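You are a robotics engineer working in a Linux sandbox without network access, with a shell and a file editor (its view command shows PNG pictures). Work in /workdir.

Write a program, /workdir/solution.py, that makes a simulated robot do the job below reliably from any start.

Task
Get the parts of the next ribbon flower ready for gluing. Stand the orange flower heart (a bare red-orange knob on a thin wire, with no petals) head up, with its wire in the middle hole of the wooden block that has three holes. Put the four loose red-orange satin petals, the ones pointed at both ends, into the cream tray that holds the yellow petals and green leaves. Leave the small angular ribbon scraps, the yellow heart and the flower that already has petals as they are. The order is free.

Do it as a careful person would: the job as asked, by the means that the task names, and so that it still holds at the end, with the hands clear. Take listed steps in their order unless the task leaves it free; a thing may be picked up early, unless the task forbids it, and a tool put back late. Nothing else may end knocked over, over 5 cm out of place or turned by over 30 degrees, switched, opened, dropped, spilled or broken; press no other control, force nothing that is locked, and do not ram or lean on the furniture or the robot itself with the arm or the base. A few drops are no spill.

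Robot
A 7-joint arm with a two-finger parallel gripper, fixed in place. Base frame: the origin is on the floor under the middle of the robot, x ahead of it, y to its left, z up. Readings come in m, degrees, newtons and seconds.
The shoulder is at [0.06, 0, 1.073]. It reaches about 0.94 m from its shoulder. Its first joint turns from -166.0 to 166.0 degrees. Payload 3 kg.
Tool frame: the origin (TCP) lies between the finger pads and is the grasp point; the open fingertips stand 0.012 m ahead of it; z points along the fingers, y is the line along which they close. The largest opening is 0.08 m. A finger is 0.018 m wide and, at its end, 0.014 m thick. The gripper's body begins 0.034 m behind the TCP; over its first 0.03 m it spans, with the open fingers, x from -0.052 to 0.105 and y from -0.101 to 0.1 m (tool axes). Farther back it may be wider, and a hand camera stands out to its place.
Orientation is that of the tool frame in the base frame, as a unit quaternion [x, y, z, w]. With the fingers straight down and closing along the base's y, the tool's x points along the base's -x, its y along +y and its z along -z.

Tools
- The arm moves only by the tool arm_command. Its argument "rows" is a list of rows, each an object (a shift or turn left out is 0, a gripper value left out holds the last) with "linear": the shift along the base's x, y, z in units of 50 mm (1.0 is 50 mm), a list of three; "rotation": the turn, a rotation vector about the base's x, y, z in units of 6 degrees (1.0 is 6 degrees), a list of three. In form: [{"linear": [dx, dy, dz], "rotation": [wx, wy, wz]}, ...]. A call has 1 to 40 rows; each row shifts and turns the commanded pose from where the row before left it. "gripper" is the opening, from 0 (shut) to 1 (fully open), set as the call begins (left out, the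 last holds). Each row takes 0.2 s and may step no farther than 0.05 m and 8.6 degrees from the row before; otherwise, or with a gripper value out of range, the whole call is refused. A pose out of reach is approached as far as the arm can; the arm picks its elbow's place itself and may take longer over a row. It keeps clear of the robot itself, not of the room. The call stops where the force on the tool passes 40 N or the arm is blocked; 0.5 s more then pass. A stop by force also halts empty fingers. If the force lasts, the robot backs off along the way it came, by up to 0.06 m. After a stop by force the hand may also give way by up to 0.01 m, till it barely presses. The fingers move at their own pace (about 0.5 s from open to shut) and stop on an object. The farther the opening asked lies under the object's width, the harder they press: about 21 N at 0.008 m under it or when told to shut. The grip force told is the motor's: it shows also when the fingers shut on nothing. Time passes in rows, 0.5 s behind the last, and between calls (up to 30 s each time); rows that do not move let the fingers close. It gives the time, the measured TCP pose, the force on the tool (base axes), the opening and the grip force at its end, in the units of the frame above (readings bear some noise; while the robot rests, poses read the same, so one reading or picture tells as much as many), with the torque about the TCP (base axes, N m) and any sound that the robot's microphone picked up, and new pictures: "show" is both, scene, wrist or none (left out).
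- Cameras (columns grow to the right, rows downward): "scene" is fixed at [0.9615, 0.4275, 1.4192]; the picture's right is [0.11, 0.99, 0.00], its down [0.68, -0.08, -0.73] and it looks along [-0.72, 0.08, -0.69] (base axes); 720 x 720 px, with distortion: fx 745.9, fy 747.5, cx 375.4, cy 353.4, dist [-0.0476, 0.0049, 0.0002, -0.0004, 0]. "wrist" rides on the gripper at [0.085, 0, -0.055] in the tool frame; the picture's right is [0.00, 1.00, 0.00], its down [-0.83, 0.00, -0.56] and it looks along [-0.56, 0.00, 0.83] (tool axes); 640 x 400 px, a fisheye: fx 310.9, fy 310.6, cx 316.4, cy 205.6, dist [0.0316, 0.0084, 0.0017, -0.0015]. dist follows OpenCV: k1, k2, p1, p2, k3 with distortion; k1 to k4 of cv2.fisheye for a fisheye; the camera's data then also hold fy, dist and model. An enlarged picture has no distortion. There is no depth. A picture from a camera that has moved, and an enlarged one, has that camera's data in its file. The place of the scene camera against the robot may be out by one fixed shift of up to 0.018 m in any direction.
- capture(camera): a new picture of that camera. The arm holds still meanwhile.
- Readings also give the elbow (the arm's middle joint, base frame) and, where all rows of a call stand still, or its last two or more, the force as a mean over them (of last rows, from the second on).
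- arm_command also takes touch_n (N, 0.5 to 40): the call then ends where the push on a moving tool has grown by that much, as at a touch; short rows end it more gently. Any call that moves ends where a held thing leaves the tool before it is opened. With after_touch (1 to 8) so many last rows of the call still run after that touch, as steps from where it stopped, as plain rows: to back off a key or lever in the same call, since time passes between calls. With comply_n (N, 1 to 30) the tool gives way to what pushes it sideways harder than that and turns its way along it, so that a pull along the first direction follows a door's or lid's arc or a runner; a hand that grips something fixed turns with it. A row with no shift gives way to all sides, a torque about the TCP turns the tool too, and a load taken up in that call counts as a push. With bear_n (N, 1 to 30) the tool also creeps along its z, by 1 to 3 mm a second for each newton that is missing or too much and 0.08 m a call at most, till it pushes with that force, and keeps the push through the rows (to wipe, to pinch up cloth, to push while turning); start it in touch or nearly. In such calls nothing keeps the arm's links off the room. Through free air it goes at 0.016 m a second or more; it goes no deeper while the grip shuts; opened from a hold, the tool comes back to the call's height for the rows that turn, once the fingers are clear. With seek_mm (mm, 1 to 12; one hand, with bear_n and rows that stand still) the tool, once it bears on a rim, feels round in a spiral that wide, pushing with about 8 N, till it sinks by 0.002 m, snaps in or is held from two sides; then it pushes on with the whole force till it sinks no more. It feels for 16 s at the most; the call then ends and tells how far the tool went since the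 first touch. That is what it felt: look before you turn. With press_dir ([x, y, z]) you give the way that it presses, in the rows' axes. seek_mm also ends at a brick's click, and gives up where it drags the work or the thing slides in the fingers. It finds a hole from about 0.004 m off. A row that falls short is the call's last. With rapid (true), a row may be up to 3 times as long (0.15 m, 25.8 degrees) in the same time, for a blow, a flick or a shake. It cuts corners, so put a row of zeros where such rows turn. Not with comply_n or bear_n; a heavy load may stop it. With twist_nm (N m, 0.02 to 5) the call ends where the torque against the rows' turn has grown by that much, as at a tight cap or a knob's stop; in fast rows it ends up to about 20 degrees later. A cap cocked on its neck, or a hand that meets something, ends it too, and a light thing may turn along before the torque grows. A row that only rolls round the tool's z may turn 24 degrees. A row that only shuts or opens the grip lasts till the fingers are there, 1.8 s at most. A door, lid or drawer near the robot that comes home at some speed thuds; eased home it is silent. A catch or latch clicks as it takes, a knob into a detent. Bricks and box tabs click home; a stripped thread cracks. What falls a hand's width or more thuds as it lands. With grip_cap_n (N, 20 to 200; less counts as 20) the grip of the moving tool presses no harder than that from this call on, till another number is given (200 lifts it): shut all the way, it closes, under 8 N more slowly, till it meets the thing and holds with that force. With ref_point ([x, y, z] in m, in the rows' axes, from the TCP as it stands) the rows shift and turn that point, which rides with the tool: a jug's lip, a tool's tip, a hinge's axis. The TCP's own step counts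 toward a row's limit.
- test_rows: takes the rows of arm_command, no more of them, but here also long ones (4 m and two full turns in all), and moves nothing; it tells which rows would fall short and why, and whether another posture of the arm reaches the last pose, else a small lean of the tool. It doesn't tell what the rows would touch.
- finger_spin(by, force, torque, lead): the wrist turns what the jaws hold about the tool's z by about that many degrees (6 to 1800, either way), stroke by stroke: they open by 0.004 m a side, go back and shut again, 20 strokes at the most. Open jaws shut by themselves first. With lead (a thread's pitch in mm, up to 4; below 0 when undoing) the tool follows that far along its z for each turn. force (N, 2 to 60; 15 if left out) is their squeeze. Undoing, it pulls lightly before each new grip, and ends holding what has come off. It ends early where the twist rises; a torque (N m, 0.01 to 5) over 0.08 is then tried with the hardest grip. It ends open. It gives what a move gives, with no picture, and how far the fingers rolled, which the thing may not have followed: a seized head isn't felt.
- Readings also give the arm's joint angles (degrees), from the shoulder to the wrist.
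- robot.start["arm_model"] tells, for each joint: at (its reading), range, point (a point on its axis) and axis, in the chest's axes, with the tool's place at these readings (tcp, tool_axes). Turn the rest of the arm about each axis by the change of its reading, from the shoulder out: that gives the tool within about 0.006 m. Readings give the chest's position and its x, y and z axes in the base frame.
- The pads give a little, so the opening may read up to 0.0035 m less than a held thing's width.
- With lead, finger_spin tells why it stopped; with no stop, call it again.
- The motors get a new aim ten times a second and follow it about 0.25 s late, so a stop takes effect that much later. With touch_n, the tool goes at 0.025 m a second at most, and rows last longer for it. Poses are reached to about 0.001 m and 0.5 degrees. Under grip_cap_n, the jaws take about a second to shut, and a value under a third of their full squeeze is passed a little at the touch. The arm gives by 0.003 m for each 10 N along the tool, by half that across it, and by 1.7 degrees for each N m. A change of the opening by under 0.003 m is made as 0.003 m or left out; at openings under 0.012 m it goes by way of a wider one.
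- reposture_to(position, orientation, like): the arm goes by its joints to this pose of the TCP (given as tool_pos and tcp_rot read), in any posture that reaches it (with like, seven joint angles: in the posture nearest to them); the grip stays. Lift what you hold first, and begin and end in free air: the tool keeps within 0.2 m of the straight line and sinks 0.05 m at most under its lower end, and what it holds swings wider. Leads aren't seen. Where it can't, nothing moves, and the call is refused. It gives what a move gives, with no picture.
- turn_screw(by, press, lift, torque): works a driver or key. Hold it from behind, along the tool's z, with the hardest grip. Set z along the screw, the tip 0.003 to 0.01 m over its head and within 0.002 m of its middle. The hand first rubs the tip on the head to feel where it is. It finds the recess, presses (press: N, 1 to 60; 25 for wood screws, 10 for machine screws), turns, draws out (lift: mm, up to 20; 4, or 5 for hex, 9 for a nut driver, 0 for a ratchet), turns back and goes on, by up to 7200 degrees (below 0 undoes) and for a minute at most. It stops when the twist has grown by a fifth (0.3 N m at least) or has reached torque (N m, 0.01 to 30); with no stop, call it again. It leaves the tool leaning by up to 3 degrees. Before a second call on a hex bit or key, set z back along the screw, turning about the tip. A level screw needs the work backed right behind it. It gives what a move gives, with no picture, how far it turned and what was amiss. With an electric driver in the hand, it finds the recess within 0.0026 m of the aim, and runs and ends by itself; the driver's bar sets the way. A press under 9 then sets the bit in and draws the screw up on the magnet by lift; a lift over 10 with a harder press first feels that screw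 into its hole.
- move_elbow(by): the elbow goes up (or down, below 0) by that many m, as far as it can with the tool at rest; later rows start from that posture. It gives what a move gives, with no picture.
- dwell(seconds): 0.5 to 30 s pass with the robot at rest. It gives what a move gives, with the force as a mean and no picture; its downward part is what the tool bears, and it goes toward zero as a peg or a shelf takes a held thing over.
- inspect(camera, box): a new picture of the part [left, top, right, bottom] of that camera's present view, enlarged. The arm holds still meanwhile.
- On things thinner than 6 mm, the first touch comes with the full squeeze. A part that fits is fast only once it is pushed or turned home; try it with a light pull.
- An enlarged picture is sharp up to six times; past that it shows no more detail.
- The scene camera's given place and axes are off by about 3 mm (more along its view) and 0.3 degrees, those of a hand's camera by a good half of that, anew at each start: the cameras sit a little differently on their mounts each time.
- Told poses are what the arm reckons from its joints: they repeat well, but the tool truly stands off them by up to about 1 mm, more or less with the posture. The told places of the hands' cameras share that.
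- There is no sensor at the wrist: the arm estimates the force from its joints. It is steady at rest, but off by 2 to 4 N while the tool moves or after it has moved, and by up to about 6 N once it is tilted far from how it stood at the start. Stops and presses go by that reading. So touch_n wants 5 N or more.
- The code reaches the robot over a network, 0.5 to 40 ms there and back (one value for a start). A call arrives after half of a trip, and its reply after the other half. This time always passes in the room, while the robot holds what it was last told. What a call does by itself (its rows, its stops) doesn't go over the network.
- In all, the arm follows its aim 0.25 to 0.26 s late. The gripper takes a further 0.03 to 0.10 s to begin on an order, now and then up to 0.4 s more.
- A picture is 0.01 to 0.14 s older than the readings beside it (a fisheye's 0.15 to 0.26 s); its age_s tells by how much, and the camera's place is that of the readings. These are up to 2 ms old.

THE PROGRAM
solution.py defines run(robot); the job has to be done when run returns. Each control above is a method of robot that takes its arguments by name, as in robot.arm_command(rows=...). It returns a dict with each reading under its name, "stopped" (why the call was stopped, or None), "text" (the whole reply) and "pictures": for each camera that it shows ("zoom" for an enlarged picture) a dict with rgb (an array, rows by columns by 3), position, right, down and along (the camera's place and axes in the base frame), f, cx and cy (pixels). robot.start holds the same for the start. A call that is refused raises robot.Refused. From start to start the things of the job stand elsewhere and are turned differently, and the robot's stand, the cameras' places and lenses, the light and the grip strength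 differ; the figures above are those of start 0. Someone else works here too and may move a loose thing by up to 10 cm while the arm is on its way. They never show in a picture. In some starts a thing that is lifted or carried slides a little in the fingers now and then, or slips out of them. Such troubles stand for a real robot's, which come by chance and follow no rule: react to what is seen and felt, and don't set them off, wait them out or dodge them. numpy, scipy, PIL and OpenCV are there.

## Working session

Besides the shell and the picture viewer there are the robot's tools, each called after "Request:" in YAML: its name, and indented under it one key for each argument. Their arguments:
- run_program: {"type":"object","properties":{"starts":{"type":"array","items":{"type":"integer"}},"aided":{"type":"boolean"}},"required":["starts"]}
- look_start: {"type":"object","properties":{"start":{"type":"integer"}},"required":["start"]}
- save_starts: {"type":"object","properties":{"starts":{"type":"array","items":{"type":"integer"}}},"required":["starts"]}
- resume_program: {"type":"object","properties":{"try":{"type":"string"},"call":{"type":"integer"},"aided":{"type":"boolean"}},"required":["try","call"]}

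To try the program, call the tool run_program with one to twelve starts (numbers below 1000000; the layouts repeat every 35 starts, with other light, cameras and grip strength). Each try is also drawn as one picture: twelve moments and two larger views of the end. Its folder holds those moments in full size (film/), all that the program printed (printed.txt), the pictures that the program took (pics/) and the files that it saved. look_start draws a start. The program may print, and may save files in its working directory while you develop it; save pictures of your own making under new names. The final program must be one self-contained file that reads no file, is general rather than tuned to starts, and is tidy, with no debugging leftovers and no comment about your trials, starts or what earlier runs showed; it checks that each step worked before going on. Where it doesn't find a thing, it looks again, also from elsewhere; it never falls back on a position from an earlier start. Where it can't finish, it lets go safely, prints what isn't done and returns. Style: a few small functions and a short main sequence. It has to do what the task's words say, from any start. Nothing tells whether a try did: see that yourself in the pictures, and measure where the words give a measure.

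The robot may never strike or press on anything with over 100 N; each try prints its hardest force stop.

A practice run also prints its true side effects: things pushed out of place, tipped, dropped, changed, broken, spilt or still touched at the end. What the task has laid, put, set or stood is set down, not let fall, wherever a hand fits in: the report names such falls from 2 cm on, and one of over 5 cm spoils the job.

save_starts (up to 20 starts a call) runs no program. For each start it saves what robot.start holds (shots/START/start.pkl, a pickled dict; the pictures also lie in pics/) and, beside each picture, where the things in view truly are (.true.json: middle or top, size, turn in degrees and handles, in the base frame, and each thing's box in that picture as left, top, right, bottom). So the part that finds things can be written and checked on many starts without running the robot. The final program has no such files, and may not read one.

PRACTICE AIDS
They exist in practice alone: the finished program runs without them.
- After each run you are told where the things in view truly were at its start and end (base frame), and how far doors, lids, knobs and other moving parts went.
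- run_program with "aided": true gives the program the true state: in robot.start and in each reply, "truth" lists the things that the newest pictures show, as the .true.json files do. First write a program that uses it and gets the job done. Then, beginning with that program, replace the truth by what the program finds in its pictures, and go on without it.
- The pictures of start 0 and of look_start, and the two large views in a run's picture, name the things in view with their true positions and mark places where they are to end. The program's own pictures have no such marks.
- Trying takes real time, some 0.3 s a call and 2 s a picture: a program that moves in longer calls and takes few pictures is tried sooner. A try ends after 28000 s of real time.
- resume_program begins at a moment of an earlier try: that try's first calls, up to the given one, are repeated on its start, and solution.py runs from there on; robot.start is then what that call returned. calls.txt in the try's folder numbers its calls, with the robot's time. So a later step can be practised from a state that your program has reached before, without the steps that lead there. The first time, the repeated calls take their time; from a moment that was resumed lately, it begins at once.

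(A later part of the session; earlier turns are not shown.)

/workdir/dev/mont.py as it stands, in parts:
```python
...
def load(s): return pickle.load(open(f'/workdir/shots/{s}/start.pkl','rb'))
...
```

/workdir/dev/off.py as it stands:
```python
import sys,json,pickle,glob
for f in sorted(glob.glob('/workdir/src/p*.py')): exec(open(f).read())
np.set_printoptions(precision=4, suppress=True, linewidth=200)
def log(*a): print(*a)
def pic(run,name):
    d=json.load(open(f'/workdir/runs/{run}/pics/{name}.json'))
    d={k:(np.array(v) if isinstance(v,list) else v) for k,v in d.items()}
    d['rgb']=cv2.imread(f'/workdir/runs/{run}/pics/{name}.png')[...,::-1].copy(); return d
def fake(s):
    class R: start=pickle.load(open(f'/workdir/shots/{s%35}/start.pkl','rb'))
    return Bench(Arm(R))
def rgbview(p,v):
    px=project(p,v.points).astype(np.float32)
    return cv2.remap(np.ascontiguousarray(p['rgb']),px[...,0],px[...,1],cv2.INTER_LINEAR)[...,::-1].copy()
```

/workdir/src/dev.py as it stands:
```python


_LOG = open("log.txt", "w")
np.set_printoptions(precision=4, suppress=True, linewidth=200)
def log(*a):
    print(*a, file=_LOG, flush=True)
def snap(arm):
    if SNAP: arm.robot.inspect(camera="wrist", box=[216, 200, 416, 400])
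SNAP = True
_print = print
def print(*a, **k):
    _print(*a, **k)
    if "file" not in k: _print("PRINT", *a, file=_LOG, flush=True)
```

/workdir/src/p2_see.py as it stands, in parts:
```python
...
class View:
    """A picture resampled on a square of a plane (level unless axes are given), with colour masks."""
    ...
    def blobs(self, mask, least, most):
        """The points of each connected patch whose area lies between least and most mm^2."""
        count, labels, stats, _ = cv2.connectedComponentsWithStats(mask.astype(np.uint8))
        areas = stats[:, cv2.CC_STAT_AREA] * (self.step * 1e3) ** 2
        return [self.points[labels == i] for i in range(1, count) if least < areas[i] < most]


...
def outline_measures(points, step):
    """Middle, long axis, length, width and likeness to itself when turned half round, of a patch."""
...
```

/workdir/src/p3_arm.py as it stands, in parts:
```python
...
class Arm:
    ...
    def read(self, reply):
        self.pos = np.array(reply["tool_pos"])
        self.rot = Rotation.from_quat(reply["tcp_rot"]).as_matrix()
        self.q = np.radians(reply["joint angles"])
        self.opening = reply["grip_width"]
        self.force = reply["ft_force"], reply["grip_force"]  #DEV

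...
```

```bash
cd /workdir; cat > /tmp/t.py <<'E'
exec(open('/workdir/dev/off.py').read())
import os
res=[]
for s in range(35):
    st=pickle.load(open(f'/workdir/shots/{s}/start.pkl','rb')); p=st['pictures']['scene']
    T=json.load(open(f'/workdir/shots/{s}/pics/000_scene.true.json'))['things']
    for t in T:
        if t['name']=='ribbon offcut':
            c=np.array(t['centre']); v=View(p,c,0.05,0.0005)
            for b in v.blobs(ndimage.binary_fill_holes(v.red),70,1300):
                m=outline_measures(b,v.step)
                res.append((round(len(b)*.25),*np.round(np.array(m[2:])*(1e3,1e3,100)).astype(int).tolist(),round(np.hypot(c[0]-0.06,c[1]),2)))
res=np.array(res); print(len(res)); print(res[np.argsort(res[:,2]/res[:,1])][::3].tolist())
E
python3 /tmp/t.py
```

```text
10
[[255.0, 26.0, 15.0, 77.0, 0.71], [296.0, 29.0, 17.0, 75.0, 0.68], [241.0, 25.0, 15.0, 77.0, 0.68], [238.0, 21.0, 16.0, 87.0, 0.68]]
```

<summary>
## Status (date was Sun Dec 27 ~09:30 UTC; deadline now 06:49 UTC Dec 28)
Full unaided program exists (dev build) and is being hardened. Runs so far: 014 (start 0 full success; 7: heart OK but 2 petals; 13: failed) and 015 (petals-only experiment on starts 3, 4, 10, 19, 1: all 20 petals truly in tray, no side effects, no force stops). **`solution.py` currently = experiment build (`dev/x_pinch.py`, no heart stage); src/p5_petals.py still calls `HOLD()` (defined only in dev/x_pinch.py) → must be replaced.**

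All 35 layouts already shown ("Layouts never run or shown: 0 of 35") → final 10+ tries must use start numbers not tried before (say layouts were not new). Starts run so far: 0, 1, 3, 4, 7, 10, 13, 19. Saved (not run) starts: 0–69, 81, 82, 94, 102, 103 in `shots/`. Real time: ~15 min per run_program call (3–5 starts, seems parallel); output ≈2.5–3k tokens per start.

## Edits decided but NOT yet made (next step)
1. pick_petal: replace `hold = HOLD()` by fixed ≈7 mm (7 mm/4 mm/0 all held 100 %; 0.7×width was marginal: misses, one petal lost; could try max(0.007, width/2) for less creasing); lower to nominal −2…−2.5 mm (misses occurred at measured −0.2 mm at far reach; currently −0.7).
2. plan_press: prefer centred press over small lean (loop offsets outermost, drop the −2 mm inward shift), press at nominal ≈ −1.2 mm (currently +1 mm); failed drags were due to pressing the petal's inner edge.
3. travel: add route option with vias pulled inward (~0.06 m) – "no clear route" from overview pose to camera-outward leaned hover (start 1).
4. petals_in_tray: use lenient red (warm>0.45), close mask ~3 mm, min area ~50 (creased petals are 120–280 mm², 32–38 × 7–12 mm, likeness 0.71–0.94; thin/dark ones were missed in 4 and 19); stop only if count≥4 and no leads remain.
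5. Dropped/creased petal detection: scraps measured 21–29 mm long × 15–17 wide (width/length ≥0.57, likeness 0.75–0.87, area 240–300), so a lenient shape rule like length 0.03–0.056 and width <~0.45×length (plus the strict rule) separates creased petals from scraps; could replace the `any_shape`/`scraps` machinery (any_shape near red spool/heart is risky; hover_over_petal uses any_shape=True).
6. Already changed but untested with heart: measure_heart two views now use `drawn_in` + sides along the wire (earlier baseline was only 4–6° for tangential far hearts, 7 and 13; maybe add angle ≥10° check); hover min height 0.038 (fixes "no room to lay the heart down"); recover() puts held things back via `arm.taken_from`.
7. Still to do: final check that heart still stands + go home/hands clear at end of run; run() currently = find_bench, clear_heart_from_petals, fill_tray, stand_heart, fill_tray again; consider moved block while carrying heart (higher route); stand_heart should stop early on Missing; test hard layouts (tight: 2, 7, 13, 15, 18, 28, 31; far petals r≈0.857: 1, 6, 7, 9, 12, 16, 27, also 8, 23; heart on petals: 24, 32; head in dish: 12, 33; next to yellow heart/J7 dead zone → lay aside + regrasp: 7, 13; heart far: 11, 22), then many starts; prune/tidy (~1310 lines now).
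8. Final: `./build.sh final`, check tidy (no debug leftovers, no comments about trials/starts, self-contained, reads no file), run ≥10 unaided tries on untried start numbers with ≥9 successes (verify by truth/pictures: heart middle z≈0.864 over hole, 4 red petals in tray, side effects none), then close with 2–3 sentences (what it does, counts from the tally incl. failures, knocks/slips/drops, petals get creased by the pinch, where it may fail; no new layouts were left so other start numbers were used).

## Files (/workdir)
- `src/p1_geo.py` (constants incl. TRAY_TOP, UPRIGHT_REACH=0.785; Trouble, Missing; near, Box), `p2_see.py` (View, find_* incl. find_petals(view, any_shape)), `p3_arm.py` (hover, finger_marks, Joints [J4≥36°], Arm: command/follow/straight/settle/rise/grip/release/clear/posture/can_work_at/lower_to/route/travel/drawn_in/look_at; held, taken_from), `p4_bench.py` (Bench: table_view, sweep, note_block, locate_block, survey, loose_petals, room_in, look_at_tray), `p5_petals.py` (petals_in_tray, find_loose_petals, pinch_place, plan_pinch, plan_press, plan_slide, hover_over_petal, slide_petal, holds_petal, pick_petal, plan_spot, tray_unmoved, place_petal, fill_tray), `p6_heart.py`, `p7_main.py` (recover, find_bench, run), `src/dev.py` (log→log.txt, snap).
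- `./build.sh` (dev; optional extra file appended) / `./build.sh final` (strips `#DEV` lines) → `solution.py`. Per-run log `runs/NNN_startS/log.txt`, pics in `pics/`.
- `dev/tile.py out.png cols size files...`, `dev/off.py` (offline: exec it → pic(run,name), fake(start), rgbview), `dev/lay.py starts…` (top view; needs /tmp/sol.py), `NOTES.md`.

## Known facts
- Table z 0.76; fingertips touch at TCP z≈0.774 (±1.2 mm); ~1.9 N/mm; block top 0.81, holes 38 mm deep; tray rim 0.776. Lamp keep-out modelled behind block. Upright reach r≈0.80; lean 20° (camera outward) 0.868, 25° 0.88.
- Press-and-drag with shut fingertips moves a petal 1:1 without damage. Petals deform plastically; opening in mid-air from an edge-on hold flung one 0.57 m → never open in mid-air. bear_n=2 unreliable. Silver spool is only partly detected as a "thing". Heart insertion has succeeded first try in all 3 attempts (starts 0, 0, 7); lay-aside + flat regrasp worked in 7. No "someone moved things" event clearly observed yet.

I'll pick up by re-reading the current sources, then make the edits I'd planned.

```bash
cd /workdir && wc -l src/*.py && cat build.sh && cat src/p1_geo.py src/p2_see.py
```

```text
   13 src/dev.py
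  112 src/p1_geo.py
  218 src/p2_see.py
  244 src/p3_arm.py
  143 src/p4_bench.py
  239 src/p5_petals.py
  307 src/p6_heart.py
   43 src/p7_main.py
 1319 total
#!/bin/bash
# build.sh [final] : concatenates src/p*.py into solution.py
cd /workdir
if [ "$1" = final ]; then cat src/p*.py | grep -v '#DEV' > solution.py; else cat src/p*.py src/dev.py $1 > solution.py; fi
python3 -m py_compile solution.py && rm -rf __pycache__; wc -l solution.py
"""Get the parts of a ribbon flower ready: four petals into the tray, the heart into the block.

Pictures are resampled on planes, so all finding is done in metres. The scene camera says
roughly where things are, the wrist camera measures them just before each grasp, and the
scene camera's enlarged picture guides the wire into the hole.
"""
import itertools
from collections import namedtuple

import cv2
import numpy as np
from scipy import ndimage
from scipy.spatial.transform import Rotation

TABLE = 0.76
BLOCK_TOP = TABLE + 0.05
TRAY_FLOOR, TRAY_TOP = TABLE + 0.004, TABLE + 0.016
CLUTTER_TOP = TABLE + 0.033             # no loose thing but the block is higher
TRAVEL = TABLE + 0.053                  # TCP height at which things are carried
UPRIGHT_REACH = 0.785                   # how far out the fingers still reach the table straight down
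BLOCK_HALF = (0.11, 0.04, 0.025)
TRAY_HALF = (0.085, 0.065, 0.008)
TRAY_WALL = 0.008
HOLE_PITCH, HOLE_DEPTH = 0.075, 0.038
WIRE = 0.172                            # from the middle of the heart's head to the wire's tip
WIRE_RADIUS, HEAD_RADIUS = 0.0012, 0.012
PETALS = 4
FINGERTIP, FINGER_WIDTH, FINGER_THICK = 0.014, 0.018, 0.014
X, Y, UP = np.eye(3)

Petal = namedtuple("Petal", "centre axis points")
Heart = namedtuple("Heart", "head wire")        # wire: unit vector from head to tip


class Trouble(Exception):
    """A step did not work out; the caller looks again and retries."""


class Missing(Trouble):
    """A thing was not found, or is out of reach, even after looking round."""


# ---------------------------------------------------------------- geometry

def unit(v):
    return v / np.linalg.norm(v)


def level(v):
    """The horizontal part of a vector."""
    return v * (1, 1, 0)


def at_height(point, z):
    return np.array([point[0], point[1], z])


def turned(v, degrees, axis=UP):
    return Rotation.from_rotvec(axis * np.radians(degrees)).as_matrix() @ v


def frame(z, x):
    """The orientation with this z axis whose x axis is nearest to x."""
    z = unit(z)
    x = unit(x - z * (x @ z))
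    return np.column_stack([x, np.cross(z, x), z])


def hand_down(x, lean=0):
    """Fingers down with the camera on side x; a positive lean points them away from that side."""
    return turned(frame(-UP, x), lean, np.cross(UP, unit(level(x))))


def degrees_between(rot, other):
    return np.degrees(Rotation.from_matrix(rot @ other.T).magnitude())


def on_plane(eye, point, origin, normal):
    """Where the line of sight from eye through point meets a plane."""
    return eye + (point - eye) * ((origin - eye) @ normal) / ((point - eye) @ normal)


def near(point, places, distance):
    return any(np.linalg.norm(level(point - place)) < distance for place in places)


def grid(*axes):
    """All combinations of the values, one to a row."""
    return np.stack(np.meshgrid(*axes, indexing="ij"), -1).reshape(-1, len(axes))


def wire_points(heart, count=18):
    return heart.head + np.linspace(0, WIRE, count)[:, None] * heart.wire


def distance_to_heart(points, heart):
    return np.linalg.norm(level(points[..., None, :] - wire_points(heart)), axis=-1).min(-1)


class Box:
    """An upright box; its first axis is given, its second lies to the left of that."""

    def __init__(self, centre, axis, half):
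        self.centre, self.half = np.array(centre), np.array(half)
        self.axes = frame(UP, axis).T

    def gap(self, points, dims=3):
        """Distance from the box, negative inside; with dims=2 as seen from above."""
        over = (np.abs((points - self.centre) @ self.axes.T) - self.half)[..., :dims]
        return np.linalg.norm(np.maximum(over, 0), axis=-1) + np.minimum(over.max(-1), 0)


# ---------------------------------------------------------------- finding things in pictures

def project(pic, points):
    """Pixels of base-frame points."""
    local = (points - pic["position"]) @ np.array([pic["right"], pic["down"], pic["along"]]).T
    x, y, z = np.moveaxis(local, -1, 0)
    k = pic.get("dist", np.zeros(5))
    if pic.get("model") == "fisheye":
        r = np.hypot(x, y) + 1e-9
        angle = np.arctan2(r, z)
        scale = angle * np.polyval([*k[3::-1], 1], angle ** 2) / r
        u, v = x * scale, y * scale
    else:
        x, y = x / np.maximum(z, 1e-3), y / np.maximum(z, 1e-3)
        r2 = x * x + y * y
        scale = np.polyval([k[4], k[1], k[0], 1], np.minimum(r2, 1.5))
        u = x * scale + 2 * k[2] * x * y + k[3] * (r2 + 2 * x * x)
        v = y * scale + 2 * k[3] * x * y + k[2] * (r2 + 2 * y * y)
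    return np.stack([pic["cx"] + pic["f"] * u, pic["cy"] + pic.get("fy", pic["f"]) * v], -1)


class View:
    """A picture resampled on a square of a plane (level unless axes are given), with colour masks."""

    def __init__(self, pic, centre, half, step, axes=(X, Y)):
        self.eye, self.step, self.axes = pic["position"], step, np.array(axes)
        self.normal = np.cross(*self.axes)
        self.corner = centre - half * self.axes.sum(0)
        cells = np.arange(int(2 * half / step))
        self.points = self.corner + step * np.dstack(np.meshgrid(cells, cells)) @ self.axes
        pixels = project(pic, self.points).astype(np.float32)
        size = np.array(pic["rgb"].shape[1::-1])
        self.seen = ((pixels > 1) & (pixels < size - 2)).all(-1)
        rgb = cv2.remap(np.ascontiguousarray(pic["rgb"]), pixels[..., 0], pixels[..., 1],
                        cv2.INTER_LINEAR, borderMode=cv2.BORDER_REPLICATE).astype(np.float32) + 6
        self.bright = rgb.max(-1)
        self.warm = np.log(rgb[..., 0] / rgb[..., 1])
        self.gold = np.log(rgb[..., 1] / rgb[..., 2])
        self.red = self.seen & (self.warm > 0.7)
        self.green = self.seen & (self.warm < -0.35) & (self.gold > 0.1)
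        self.yellow = self.seen & (self.gold > 0.75) & (np.abs(self.warm - 0.15) < 0.35)

    def at(self, image, points, outside=0, order=0):
        """The values of one of the view's images at base-frame points."""
        cells = np.moveaxis((points - self.corner) @ self.axes[::-1].T / self.step, -1, 0)
        return ndimage.map_coordinates(image.astype(np.float32), cells, order=order, cval=outside)

    def disc(self, width):
        size = max(3, int(width / self.step) // 2 * 2 + 1)
        return cv2.getStructuringElement(cv2.MORPH_ELLIPSE, (size, size))

    def opened(self, mask, width):
        return cv2.morphologyEx(mask.astype(np.uint8), cv2.MORPH_OPEN, self.disc(width)) > 0

    def darkness(self, width):
        """How much darker than their surroundings marks narrower than width are, from 0 to 1."""
        smooth = cv2.GaussianBlur(self.bright, (0, 0), 0.7)
        return self.seen * (1 - smooth / cv2.morphologyEx(smooth, cv2.MORPH_CLOSE, self.disc(width)))

    def off_grey(self):
        """The two colour measures without the light's cast."""
        grey = self.seen & (np.abs(self.warm) < 0.3) & (np.abs(self.gold) < 0.3)
        if not grey.any():
            return self.warm, self.gold
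        return self.warm - np.median(self.warm[grey]), self.gold - np.median(self.gold[grey])

    def things(self):
        """Whatever is too coloured or too dark to be bare table."""
        warm, gold = self.off_grey()
        dark = self.bright < 0.5 * np.median(self.bright[self.seen])
        return self.seen & self.opened((np.hypot(warm, gold) > 0.3) | dark, 0.002)

    def room(self, mask):
        """An image of the distance from the mask."""
        return cv2.distanceTransform((~mask).astype(np.uint8), cv2.DIST_L2, 5).clip(0, 1e4) * self.step

    def blobs(self, mask, least, most):
        """The points of each connected patch whose area lies between least and most mm^2."""
        count, labels, stats, _ = cv2.connectedComponentsWithStats(mask.astype(np.uint8))
        areas = stats[:, cv2.CC_STAT_AREA] * (self.step * 1e3) ** 2
        return [self.points[labels == i] for i in range(1, count) if least < areas[i] < most]


def find_wood(view):
    """Middles of the wood-coloured patches that could be the block, the likeliest first."""
    warm, gold = view.off_grey()
    wood = view.opened(view.seen & (np.abs(warm - 0.22) < 0.14) & (np.abs(gold - 0.45) < 0.25), 0.015)
    patches = view.blobs(wood, 6e3, 6e4)
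    return [p.mean(0) for p in sorted(patches, key=lambda p: abs(len(p) * view.step ** 2 - 0.027))]


def find_holes(view):
    """The block's three holes in their order, or None."""
    dark = view.opened(view.darkness(0.012) > 0.33, 0.003)
    wood = cv2.medianBlur(np.uint8(view.gold > 0.17), int(0.008 / view.step) * 2 + 1)
    spots = [p.mean(0) for p in view.blobs(dark, 7, 70) if np.ptp(p, axis=0).max() < 0.013]
    spots = [p for p in spots if view.at(wood, p[None])[0]]
    best, least = None, 0.005
    for first, last in itertools.combinations(spots, 2):
        spread = abs(np.linalg.norm(first - last) / 2 - HOLE_PITCH)
        if spread < least:
            for middle in spots:
                misfit = spread + np.linalg.norm(middle - (first + last) / 2)
                if misfit < least:
                    best, least = np.array([first, middle, last]), misfit
    return best


def find_tray(view):
    """The cream rectangle round the yellow petals and green leaves, or None."""
    kinds = [[p.mean(0) for p in view.blobs(mask, 120, 1800)] for mask in (view.green, view.yellow)]
    marks = np.array(kinds[0] + kinds[1]).reshape(-1, 3)
    near = np.linalg.norm(marks[:, None] - marks, axis=-1) < 0.11
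    votes = near[:, :len(kinds[0])].sum(1) * near[:, len(kinds[0]):].sum(1)
    if not votes.any():
        return None
    warm, gold = view.off_grey()
    cream = np.where(view.seen & (np.abs(warm) < 0.12) & (np.abs(gold) < 0.27), gold, np.nan)
    side = np.linspace(-0.8, 0.8, 9)
    outline = np.vstack([grid(side, [-1, 1]), grid([-1, 1], side)])
    inner, outer = (np.vstack([outline * TRAY_HALF[:2] + sign * depth * np.trunc(outline)
                               for depth in (0.002, 0.005, 0.009)]) for sign in (-1, 1))
    centre, angle = marks[near[votes.argmax()]].mean(0), 0
    for reach, swing, turns in ((0.04, 90, 37), (0.005, 5, 11)):
        centres = centre + grid(*[np.linspace(-reach, reach, 17)] * 2, [0])
        fits = []
        for a in angle + np.linspace(-swing, swing, turns):
            axes = np.array([turned(X, a), turned(Y, a)])
            inside, outside = (view.at(cream, centres[:, None] + p @ axes, np.nan) for p in (inner, outer))
            edge = np.nan_to_num(np.clip(inside - outside, -0.1, 0.1)).mean(1)
            fits.append((edge.max(), a, edge.argmax()))
        contrast, angle, index = max(fits)
        centre = centres[index]
    if contrast < 0.025:
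        return None
    return Box(at_height(centre, TABLE + TRAY_HALF[2]), turned(X, angle), TRAY_HALF)


def outline_measures(points, step):
    """Middle, long axis, length, width and likeness to itself when turned half round, of a patch."""
    centre = points.mean(0)
    axis = np.linalg.svd(points - centre, full_matrices=False)[2][0]
    local = (points - centre) @ np.array([axis, np.cross(UP, axis)]).T
    hull = cv2.convexHull(np.float32(local * 1e3))
    shared = cv2.intersectConvexConvex(hull, -hull)[0]
    length, width = np.ptp(local, axis=0) + step
    return centre, axis, length, width, shared / max(cv2.contourArea(hull), 1)


def find_petals(view, any_shape=False):
    """The red patches that are long, and pointed alike at both ends; or all of about that size."""
    petals = []
    for points in view.blobs(ndimage.binary_fill_holes(view.red), 90 if any_shape else 200, 1300):
        centre, axis, length, width, likeness = outline_measures(points, view.step)
        if any_shape or 0.032 < length < 0.054 and width < 0.6 * length and likeness > 0.8:
            petals.append(Petal(centre, axis, points))
    return petals


def trace_wire(view, dark, head, wire):
    """Fit the line of a wire to the dark ridge next to a first guess."""
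    along = np.arange(0.018, 0.15, 0.002)
    for reach in (0.004, 0.0025):
        side = np.cross(view.normal, wire)
        offsets = np.linspace(-reach, reach, 21)
        ridge = view.at(dark, head + along[:, None, None] * wire + offsets[:, None] * side, order=1)
        weights = np.maximum(ridge - 0.6 * ridge.max(1, keepdims=True), 0) + 1e-9
        line = np.column_stack([along, weights @ offsets / weights.sum(1)])[ridge.max(1) > 0.25]
        if len(line) < 8:
            break
        dx, dy, x, y = cv2.fitLine(np.float32(line * 5e3), cv2.DIST_WELSCH, 1, 0.01, 1e-4).ravel()
        head, wire = head + side * (y - x * dy / dx) / 5e3, unit(wire + side * dy / dx)
    return head, wire


def find_heart(view, guess=None, swing=25):
    """The bare red knob with a straight dark wire, or None; a guess narrows the search."""
    dark = view.darkness(0.007)
    evidence = np.where(view.seen, np.minimum(dark / 0.35, 1) * (dark > 0.12), np.nan)
    evidence[view.yellow | view.red] = -1.5
    along, offsets = np.arange(0.022, 0.15, 0.003), np.arange(-0.014, 0.0141, 0.001)
    if guess is None:
        wires = np.array([turned(view.axes[0], a, view.normal) for a in np.arange(0, 360, 0.75)])
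    else:
        ahead = unit(guess.wire - view.normal * (guess.wire @ view.normal))
        wires = np.array([turned(ahead, a, view.normal) for a in np.arange(-swing, swing, 0.5)])
    sides = np.cross(view.normal, wires)
    rays = (offsets[:, None, None, None] * sides[:, None] + along[:, None] * wires[:, None])
    best, top = None, 0.42
    for points in view.blobs(view.opened(view.red, 0.009), 220, 1700):
        middle = points.mean(0)
        if guess is not None and np.linalg.norm(middle - guess.head) > 0.07:
            continue
        halves = np.array_split(view.at(evidence, middle + rays, np.nan), 2, axis=-1)
        near, far = (np.nansum(h, -1).clip(0) / np.isfinite(h).sum(-1).clip(8) for h in halves)
        score = np.sqrt(near * far) - max(0, len(points) * view.step ** 2 - 9e-4) * 300
        if score.max() > top:
            top = score.max()
            i, j = np.unravel_index(score.argmax(), score.shape)
            best = points, middle + offsets[i] * sides[j], wires[j]
    if best is None:
        return None
    head, wire = trace_wire(view, dark, *best[1:])
    knob = best[0] - head
    knob = knob[np.abs(knob @ np.cross(view.normal, wire)) < HEAD_RADIUS]
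    return Heart(head + wire * np.mean(knob @ wire), wire) if len(knob) else None


def find_tip(view, heart):
    """Where the dark line of the wire ends, or None."""
    along = np.arange(WIRE - 0.03, WIRE + 0.02, 0.0002)
    points = heart.head + along[:, None] * heart.wire
    dark = view.at(view.darkness(0.005), points, order=1)
    shade = np.median(dark[:50])
    gone = np.convolve(dark < 0.5 * shade, np.ones(8), "valid") == 8
    return points[gone.argmax()] if shade > 0.2 and gone.any() else None
```

```bash
cd /workdir && cat src/p3_arm.py src/p4_bench.py
```

```text
# ---------------------------------------------------------------- the arm

# Balls (x, y, z, radius in the tool frame) that cover the hand with its camera and wrist.
HAND = np.array([(0, y, -0.063, 0.031) for y in np.linspace(-0.075, 0.075, 7)]
                + [(0.085, 0, -0.058, 0.025), (0.05, 0, -0.09, 0.02), (-0.034, 0, -0.06, 0.025),
                   (0, 0, -0.135, 0.07), (0, 0, -0.19, 0.05), (0, 0, -0.243, 0.048)])
FINGERS = np.array([(0, y, 0, FINGERTIP) for y in (-0.016, 0, 0.016)])


def hover(pos, rot):
    """Where the hand waits, drawn back along its fingers, before it goes down to a pose."""
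    return pos + rot[:, 2] / rot[2, 2] * max(TRAVEL - pos[2], 0.038)


def finger_marks(opening, ahead=FINGERTIP):
    """Points that cover both fingertips, in the tool frame."""
    across = opening / 2 + np.linspace(0, FINGER_THICK, 5)
    return grid(np.linspace(-0.5, 0.5, 5) * FINGER_WIDTH, np.r_[-across, across], [ahead])


class Joints:
    """Forward and inverse kinematics from the arm model that the robot gives."""

    def __init__(self, start):
        model, chest = start["arm_model"], np.array(start["chest position"])
        self.zero = np.radians(model["at"])
        self.low, self.high = np.radians(np.array(model["range"]) + (7, -7)).T
        self.low[3] = np.radians(36)            # short of a stretched elbow
        self.points, self.tcp = model["point"] + chest, model["tcp"] + chest
        self.axes = np.array([unit(np.array(axis)) for axis in model["axis"]])
        self.rot = Rotation.from_matrix(np.transpose(model["tool_axes"])).as_matrix()

    def forward(self, q):
        """The TCP, the tool's orientation, and each joint's point and axis."""
        turns = Rotation.from_rotvec(self.axes * (q - self.zero)[:, None]).as_matrix()
        rot, shift, points, axes = np.eye(3), np.zeros(3), [], []
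        for point, axis, turn in zip(self.points, self.axes, turns):
            points.append(rot @ point + shift)
            axes.append(rot @ axis)
            rot = rot @ turn
            shift = points[-1] - rot @ point
        return rot @ self.tcp + shift, rot @ self.rot, np.array(points), np.array(axes)

    def inverse(self, pos, rot, q):
        """Joint angles near q, with the elbow up, that reach the pose; or None."""
        for count in range(40):
            now, now_rot, points, axes = self.forward(q)
            error = np.r_[pos - now, 0.3 * cv2.Rodrigues(rot @ now_rot.T)[0].ravel()]
            size = np.linalg.norm(error)
            if size < 5e-4:
                return q
            jacobian = np.vstack([np.cross(axes, now - points).T, 0.3 * axes.T])
            inverse = jacobian.T @ np.linalg.inv(jacobian @ jacobian.T + 1e-4 * np.eye(6))
            change = inverse @ error * min(1, 0.1 / size)
            if count < 15:
                change -= (np.eye(7) - inverse @ jacobian)[:, 2] * 0.5 * q[2]
            q = np.clip(q + change * min(1, 0.4 / np.abs(change).max()), self.low, self.high)
        return None

    def seed(self, pos, rot):
        """Rough joint angles for a pose, from which inverse finds the usual posture."""
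        out = unit(level(pos - self.points[0]))
        left = np.cross(UP, out)
        bearing = np.arctan2(out[1], out[0])
        if rot[2, 2] > -0.6:
            return np.array([bearing, 0.4, 0, 2.3, np.copysign(1.6, rot[:, 2] @ left), 1.5, 0])
        roll = np.arctan2(rot[:, 0] @ left, -rot[:, 0] @ out)
        middle = (self.low[6] + self.high[6]) / 2
        return np.array([bearing, 0.5, 0, 1.7, 0, 1, (roll - middle + np.pi) % (2 * np.pi) + middle - np.pi])

    def balls(self, q, extra):
        """Middles and radii of balls that cover forearm and hand, and of extra ones in the tool frame."""
        pos, rot, points, axes = self.forward(q)
        tool = np.vstack([HAND, extra])
        forearm = np.vstack([np.linspace(points[3], points[5], 7),
                             points[5] + 0.06 * axes[5], points[5] - 0.06 * axes[5]])
        return np.vstack([forearm, pos + tool[:, :3] @ rot.T]), np.r_[[0.062] * len(forearm), tool[:, 3]]


class Arm:
    """Collision-checked moves, the gripper and the cameras."""

    def __init__(self, robot):
        self.robot, self.joints = robot, Joints(robot.start)
        self.read(robot.start)
        self.aim = self.home = self.pos, self.rot
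        self.obstacles = {}
        self.held = None                        # the heart in the tool frame, while it is held
        self.taken_from = None                  # the pose at which the held thing was picked up
        self.scene = robot.start["pictures"]["scene"]
        self.scene_shift, self.wrist_shift = np.zeros(3), np.zeros(3)

    def read(self, reply):
        self.pos = np.array(reply["tool_pos"])
        self.rot = Rotation.from_quat(reply["tcp_rot"]).as_matrix()
        self.q = np.radians(reply["joint angles"])
        self.opening = reply["grip_width"]
        self.force = reply["ft_force"], reply["grip_force"]  #DEV

    def command(self, rows, **options):
        """Run rows, with a slow and light grip; False if they were stopped."""
        for first in range(0, len(rows), 40):
            reply = self.robot.arm_command(rows=rows[first:first + 40], grip_cap_n=20, **options)
            self.read(reply)
            if reply["stopped"] or "bear_n" in options:
                self.aim = self.pos, self.rot
            if reply["stopped"]:
                log("stopped", reply["stopped"], reply["ft_force"])  #DEV
                return False
        return True

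    def follow(self, poses, **options):
        rows = []
        for pos, rot in poses:
            turn = Rotation.from_matrix(rot @ self.aim[1].T).as_rotvec(degrees=True)
            rows.append({"linear": list((pos - self.aim[0]) / 0.05), "rotation": list(turn / 6)})
            self.aim = pos, rot
        return self.command(rows + [{}], **options)

    def straight(self, pos, rot=None, step=0.02, **options):
        """Move in a straight line, step metres to a row; False if stopped."""
        start, start_rot = self.aim
        turn = Rotation.from_matrix((start_rot if rot is None else rot) @ start_rot.T).as_rotvec()
        count = int(max(np.linalg.norm(pos - start) / step, np.linalg.norm(turn) / 0.08)) + 1
        return self.follow([(start + (pos - start) * t, Rotation.from_rotvec(turn * t).as_matrix() @ start_rot)
                            for t in np.arange(1, count + 1) / count], **options)

    def settle(self, pos, rot):
        """Go to a nearby pose and take out what the tool is measured to be off."""
        for _ in range(3):
            if np.linalg.norm(pos - self.pos) > 0.0005 or degrees_between(rot, self.rot) > 0.4:
                self.aim = self.pos, self.rot
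                self.straight(pos, rot)

    def rise(self, z=TRAVEL):
        if self.aim[0][2] < z - 0.003:
            self.straight(at_height(self.aim[0], z), step=0.012)

    def grip(self, opening):
        return self.command([{}] * 2, gripper=opening / 0.08)

    def release(self, opening):
        self.grip(opening)
        self.held = self.taken_from = None

    def clear(self, q, working=False, floor=CLUTTER_TOP):
        """Whether a posture is clear of everything; when working, fingers and load may touch."""
        extra = FINGERS[:0] if working else FINGERS
        if self.held and not working:
            extra = np.vstack([extra, np.column_stack([wire_points(self.held), [HEAD_RADIUS] + [0.004] * 17])])
        middles, radii = self.joints.balls(q, extra)
        return (middles[:, 2] - radii).min() > floor and all((box.gap(middles) > radii).all()
                                                             for box in self.obstacles.values())

    def posture(self, pos, rot, **limits):
        """Joint angles that reach a pose clear of everything, or None."""
        q = self.joints.inverse(pos, rot, self.joints.seed(pos, rot))
        return q if q is not None and abs(q[2]) < 0.35 and self.clear(q, **limits) else None

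    def can_work_at(self, pos, rot, floor=CLUTTER_TOP):
        """Whether a low pose, and the hover over it, can be reached."""
        return (self.posture(pos, rot, working=True, floor=floor) is not None
                and self.posture(hover(pos, rot), rot) is not None)

    def lower_to(self, pos, rot):
        """Come down from the hover; False if something is met on the way."""
        self.settle(hover(pos, rot), rot)
        return self.straight(self.aim[0] + pos - self.pos, step=0.004, touch_n=7) or self.pos[2] < pos[2] + 0.003

    def route(self, corners, rot, goal):
        """Poses along a path of four corners, turning on its middle leg; None if it is not clear."""
        poses, q = [], self.q
        for leg, (start, end) in enumerate(zip(corners, corners[1:])):
            swing = np.abs(goal - self.q).max() if leg == 1 else 0
            count = int(max(np.linalg.norm(end - start) / 0.025, swing / 0.07) + 0.99)
            for t in np.arange(1, count + 1) / count:
                between = self.q + (goal - self.q) * np.clip(leg - 1 + t, 0, 1)
                poses.append((start + (end - start) * t, self.joints.forward(between)[1]))
                q = self.joints.inverse(*poses[-1], between)
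                leaving = np.linalg.norm(poses[-1][0] - corners[0]) < 0.03 and end[2] > start[2]
                if q is None or not (leaving or self.clear(q)):
                    return None
        return poses + [(corners[-1], rot)]

    def travel(self, pos, rot):
        """Go to a pose in free air by the lowest clear route."""
        goal, start = self.posture(pos, rot), self.aim[0]
        if goal is None:
            raise Trouble("a pose is out of reach")
        for height, (first, last) in itertools.product((0, 0.08, 0.14, 0.2, 0.26, 0.32),
                                                       ((0, 1), (0.45, 1), (0, 0.55), (0.3, 0.7))):
            vias = [start + (pos - start) * share for share in (first, last)]
            poses = self.route([start, *(at_height(p, max(p[2], TABLE + height)) for p in vias), pos], rot, goal)
            if poses is not None:
                break
        else:
            raise Trouble("there is no clear route")
        log("travel", pos, "h", height, first, last, "q", np.degrees(goal).round())  #DEV
        if self.follow(poses) and 0.005 < np.linalg.norm(pos - self.pos) < 0.03:
            log("lag", self.pos - pos)  #DEV
            self.command([{}] * 3)
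            self.settle(pos, rot)
        if np.linalg.norm(pos - self.pos) > 0.005 or degrees_between(rot, self.rot) > 4:
            log("off", self.pos - pos, degrees_between(rot, self.rot), np.degrees(self.q).round())  #DEV
            self.aim = self.pos, self.rot
            raise Trouble("a move fell short")

    def wrist_picture(self):
        pic = self.robot.capture(camera="wrist")["pictures"]["wrist"]
        return {**pic, "position": pic["position"] + self.rot @ self.wrist_shift}

    def scene_picture(self, centre=None, half=None):
        """The scene camera's whole view, or its part within half metres of centre enlarged."""
        if centre is None:
            pic = self.robot.capture(camera="scene")["pictures"]["scene"]
        else:
            size = np.array(self.scene["rgb"].shape[1::-1])
            reach = min(half * self.scene["f"] / np.linalg.norm(centre - self.scene["position"]), size.min() / 2)
            middle = np.clip(project(self.scene, centre - self.scene_shift), reach, size - reach)
            box = [int(edge) for edge in np.r_[middle - reach, middle + reach]]
            pic = self.robot.inspect(camera="scene", box=box)["pictures"]["zoom"]
        return {**pic, "position": pic["position"] + self.scene_shift}

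    def drawn_in(self, point):
        """The point, moved toward the robot if it lies beyond the reach of the upright hand."""
        out = level(point - self.joints.points[0])
        return point - out * max(0, 1 - (UPRIGHT_REACH - 0.01) / np.linalg.norm(out))

    def look_at(self, point, height, sides=None):
        """A wrist picture with point ahead of the fingers, from height above it."""
        if sides is None:
            inward = unit(level(self.joints.points[0] - point))
            sides = [turned(inward, a) for a in (0, 35, -35, 70, -70)]
        for lean, side in itertools.product((0, 15, 30, 45), sides):
            rot = hand_down(side, lean)
            sight = rot @ (-0.45, 0, 1)
            pos = point + sight * height / sight[2] - rot @ (0.085, 0, -0.055)
            pos[2] = max(pos[2], TRAVEL)
            if self.posture(pos, rot) is not None:
                self.travel(pos, rot)
                return self.wrist_picture()
        raise Trouble("a place cannot be looked at")


# ---------------------------------------------------------------- looking round

class Bench:
    """What is known of the table; every entry comes from this run's pictures."""

    def __init__(self, arm):
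        self.arm = arm
        self.block = self.tray = self.heart = None
        self.leads = []                         # where loose petals were seen last
        self.scraps = None                      # where the other red things lay at first

    def table_view(self, z, step):
        """The scene camera's view of everything in reach, with the arm out of the way."""
        arm = self.arm
        if np.linalg.norm(arm.pos - arm.home[0]) > 0.01:
            arm.travel(*arm.home)
        centre = on_plane(arm.scene["position"], arm.scene["position"] + arm.scene["along"], UP * z, UP)
        view = View(arm.scene_picture(), centre, 0.7, step)
        view.red &= np.linalg.norm(view.points - arm.joints.points[0], axis=-1) < 1.03
        return view

    def sweep(self, z, step):
        """Wrist views that together cover the table before the robot."""
        shoulder = self.arm.joints.points[0]
        ahead = unit(level(self.arm.scene["position"] + self.arm.scene["along"] - shoulder))
        for reach, swing in itertools.product((0.62, 0.78, 0.46), (0, -22, 22)):
            place = at_height(shoulder + reach * turned(ahead, swing), z)
            try:
                yield View(self.arm.look_at(place, 0.28), place, 0.25, step)
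            except Trouble:
                continue

    def note_block(self, holes):
        """Keep the block's place, with its second axis pointing away from the robot."""
        axis = holes[2] - holes[0]
        axis *= np.sign(np.cross(UP, axis) @ (holes[1] - self.arm.joints.points[0]))
        self.block = Box(at_height(holes[1], TABLE + BLOCK_HALF[2]), axis, BLOCK_HALF)
        self.arm.obstacles["block"] = Box(self.block.centre, axis, np.add(BLOCK_HALF, 0.004))
        # The bench lamp overhangs the back of the table, behind the block.
        lamp = self.block.centre + np.array([-0.107, 0.372, 0.52]) @ self.block.axes
        self.arm.obstacles.setdefault("lamp", Box(lamp, axis, (0.105, 0.105, 0.195)))

    def scene_holes(self, near):
        place = at_height(near, BLOCK_TOP)
        return find_holes(View(self.arm.scene_picture(place, 0.14), place, 0.16, 0.0004))

    def locate_block(self):
        """Find the block, and use its holes to true up both cameras."""
        arm = self.arm
        found = (self.scene_holes(p) for p in find_wood(self.table_view(TABLE + 0.03, 0.003))[:4])
        swept = (find_holes(view) for view in self.sweep(BLOCK_TOP, 0.0005))
        holes = next((h for h in itertools.chain(found, swept) if h is not None), None)
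        if holes is None:
            raise Trouble("the block is not to be seen")
        self.note_block(holes)
        seen, arm.wrist_shift = [], np.zeros(3)
        for side in (self.block.axes[0], -self.block.axes[0]):
            sides = [turned(side, a) for a in (0, 20, -20, 40, -40)]
            pic = arm.look_at(holes[1], 0.19, sides)
            spots = find_holes(View(pic, holes[1], 0.2, 0.0004))
            if spots is None:
                raise Trouble("the block's holes are not to be seen")
            seen.append((spots if (spots[2] - spots[0]) @ self.block.axes[0] > 0 else spots[::-1], arm.rot[:, :2]))
        (first, first_axes), (second, second_axes) = seen
        shift = np.linalg.lstsq(first_axes - second_axes, (second - first).mean(0), rcond=None)[0]
        log("wrist shift", shift * 1e3)  #DEV
        if np.linalg.norm(shift) > 0.007:
            raise Trouble("the block has moved")
        arm.wrist_shift = np.r_[shift, 0]
        holes = (first + second + (first_axes + second_axes) @ shift) / 2
        self.note_block(holes)
        arm.travel(*arm.home)
        self.true_up_scene(holes)

    def true_up_scene(self, holes):
        """Shift the scene camera so that its lines of sight meet the holes where they are."""
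        arm = self.arm
        spots = self.scene_holes(holes[1])
        if spots is None:
            raise Trouble("the scene camera does not show the holes")
        spots = spots if (spots[2] - spots[0]) @ (holes[2] - holes[0]) > 0 else spots[::-1]
        eye = arm.scene["position"] + arm.scene_shift
        across = [np.eye(3) - np.outer(ray, ray) for ray in (unit(spot - eye) for spot in spots)]
        shift = arm.scene_shift + np.linalg.solve(sum(across) + 0.003 * np.eye(3),
                                                  sum(a @ (hole - eye) for a, hole in zip(across, holes)))
        log("hole", holes[1], "scene shift", shift * 1e3)  #DEV
        if np.linalg.norm(shift) > 0.035:
            raise Trouble("the block has moved")
        arm.scene_shift = shift

    def survey(self):
        """Rough places of the tray, the heart and the loose petals from the scene camera."""
        view = self.table_view(TABLE + 0.01, 0.00125)
        self.tray, self.heart, self.leads = find_tray(view), find_heart(view), []
        places = [on_plane(view.eye, p.mean(0), UP * (TABLE + 0.002), UP) for p in view.blobs(view.red, 60, 2500)]
        rest = list(places)
        while rest:
            middle = np.mean([p for p in rest if np.linalg.norm(p - rest[0]) < 0.13], axis=0)
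            rest = [p for p in rest if np.linalg.norm(p - rest[0]) >= 0.13]
            close = View(self.arm.scene_picture(middle, 0.12), middle, 0.15, 0.0004)
            self.leads += [p.centre for p in self.loose_petals(close, self.scraps is not None)
                           if not near(p.centre, self.leads, 0.01)]
        if self.scraps is None and len(self.leads) >= PETALS:
            self.scraps = [p for p in places if not near(p, self.leads, 0.02)]
        log("survey tray", self.tray and self.tray.centre, "heart", self.heart, "leads", np.array(self.leads).round(3).tolist())  #DEV

    def loose_petals(self, view, any_shape=False):
        """The petals outside the tray; with any_shape also red things that were not there at first."""
        petals = find_petals(view)
        if any_shape and self.scraps is not None:
            known = [p.centre for p in petals] + self.scraps + ([self.heart.head] if self.heart else [])
            petals += [p for p in find_petals(view, True) if not near(p.centre, known, 0.025)]
        return [p for p in petals if self.tray is None or self.tray.gap(p.centre, 2) > -TRAY_WALL]

    def room_in(self, view):
        """A function that gives how far points are from all that the fingers must not touch."""
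        image = view.room(view.things() & (view.room(view.red) > 0.002) | ~view.seen)
        spots = view.points[::4, ::4]
        fixed = np.min([box.gap(spots, 2) for box in filter(None, (self.block, self.tray))], axis=0)
        if self.heart:
            fixed = np.minimum(fixed, np.linalg.norm(level(spots - self.heart.head), axis=-1) - 1.5 * HEAD_RADIUS)
        image = np.minimum(image, np.kron(fixed, np.ones((4, 4)))[:len(image), :len(image)])
        return lambda points: view.at(image, points)

    def look_at_tray(self):
        """Measure the tray from above; gives the view of its floor."""
        for attempt in range(3):
            if attempt == 1:
                self.survey()
            if attempt == 2:
                self.tray = next(filter(None, map(find_tray, self.sweep(TABLE + 0.01, 0.001))), None)
            for _ in range(2 if self.tray else 0):
                aimed = self.tray.centre
                pic = self.arm.look_at(aimed, 0.22)
                self.tray = find_tray(View(pic, at_height(aimed, TABLE + 0.013), 0.22, 0.0008))
                log("tray", self.tray and (self.tray.centre, self.tray.axes[0]))  #DEV
                if self.tray is None:
                    break
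                if np.linalg.norm(self.tray.centre - aimed) < 0.025:
                    return View(pic, at_height(self.tray.centre, TRAY_FLOOR + 0.002), 0.12, 0.0005)
        raise Missing("the tray is not to be seen")
```

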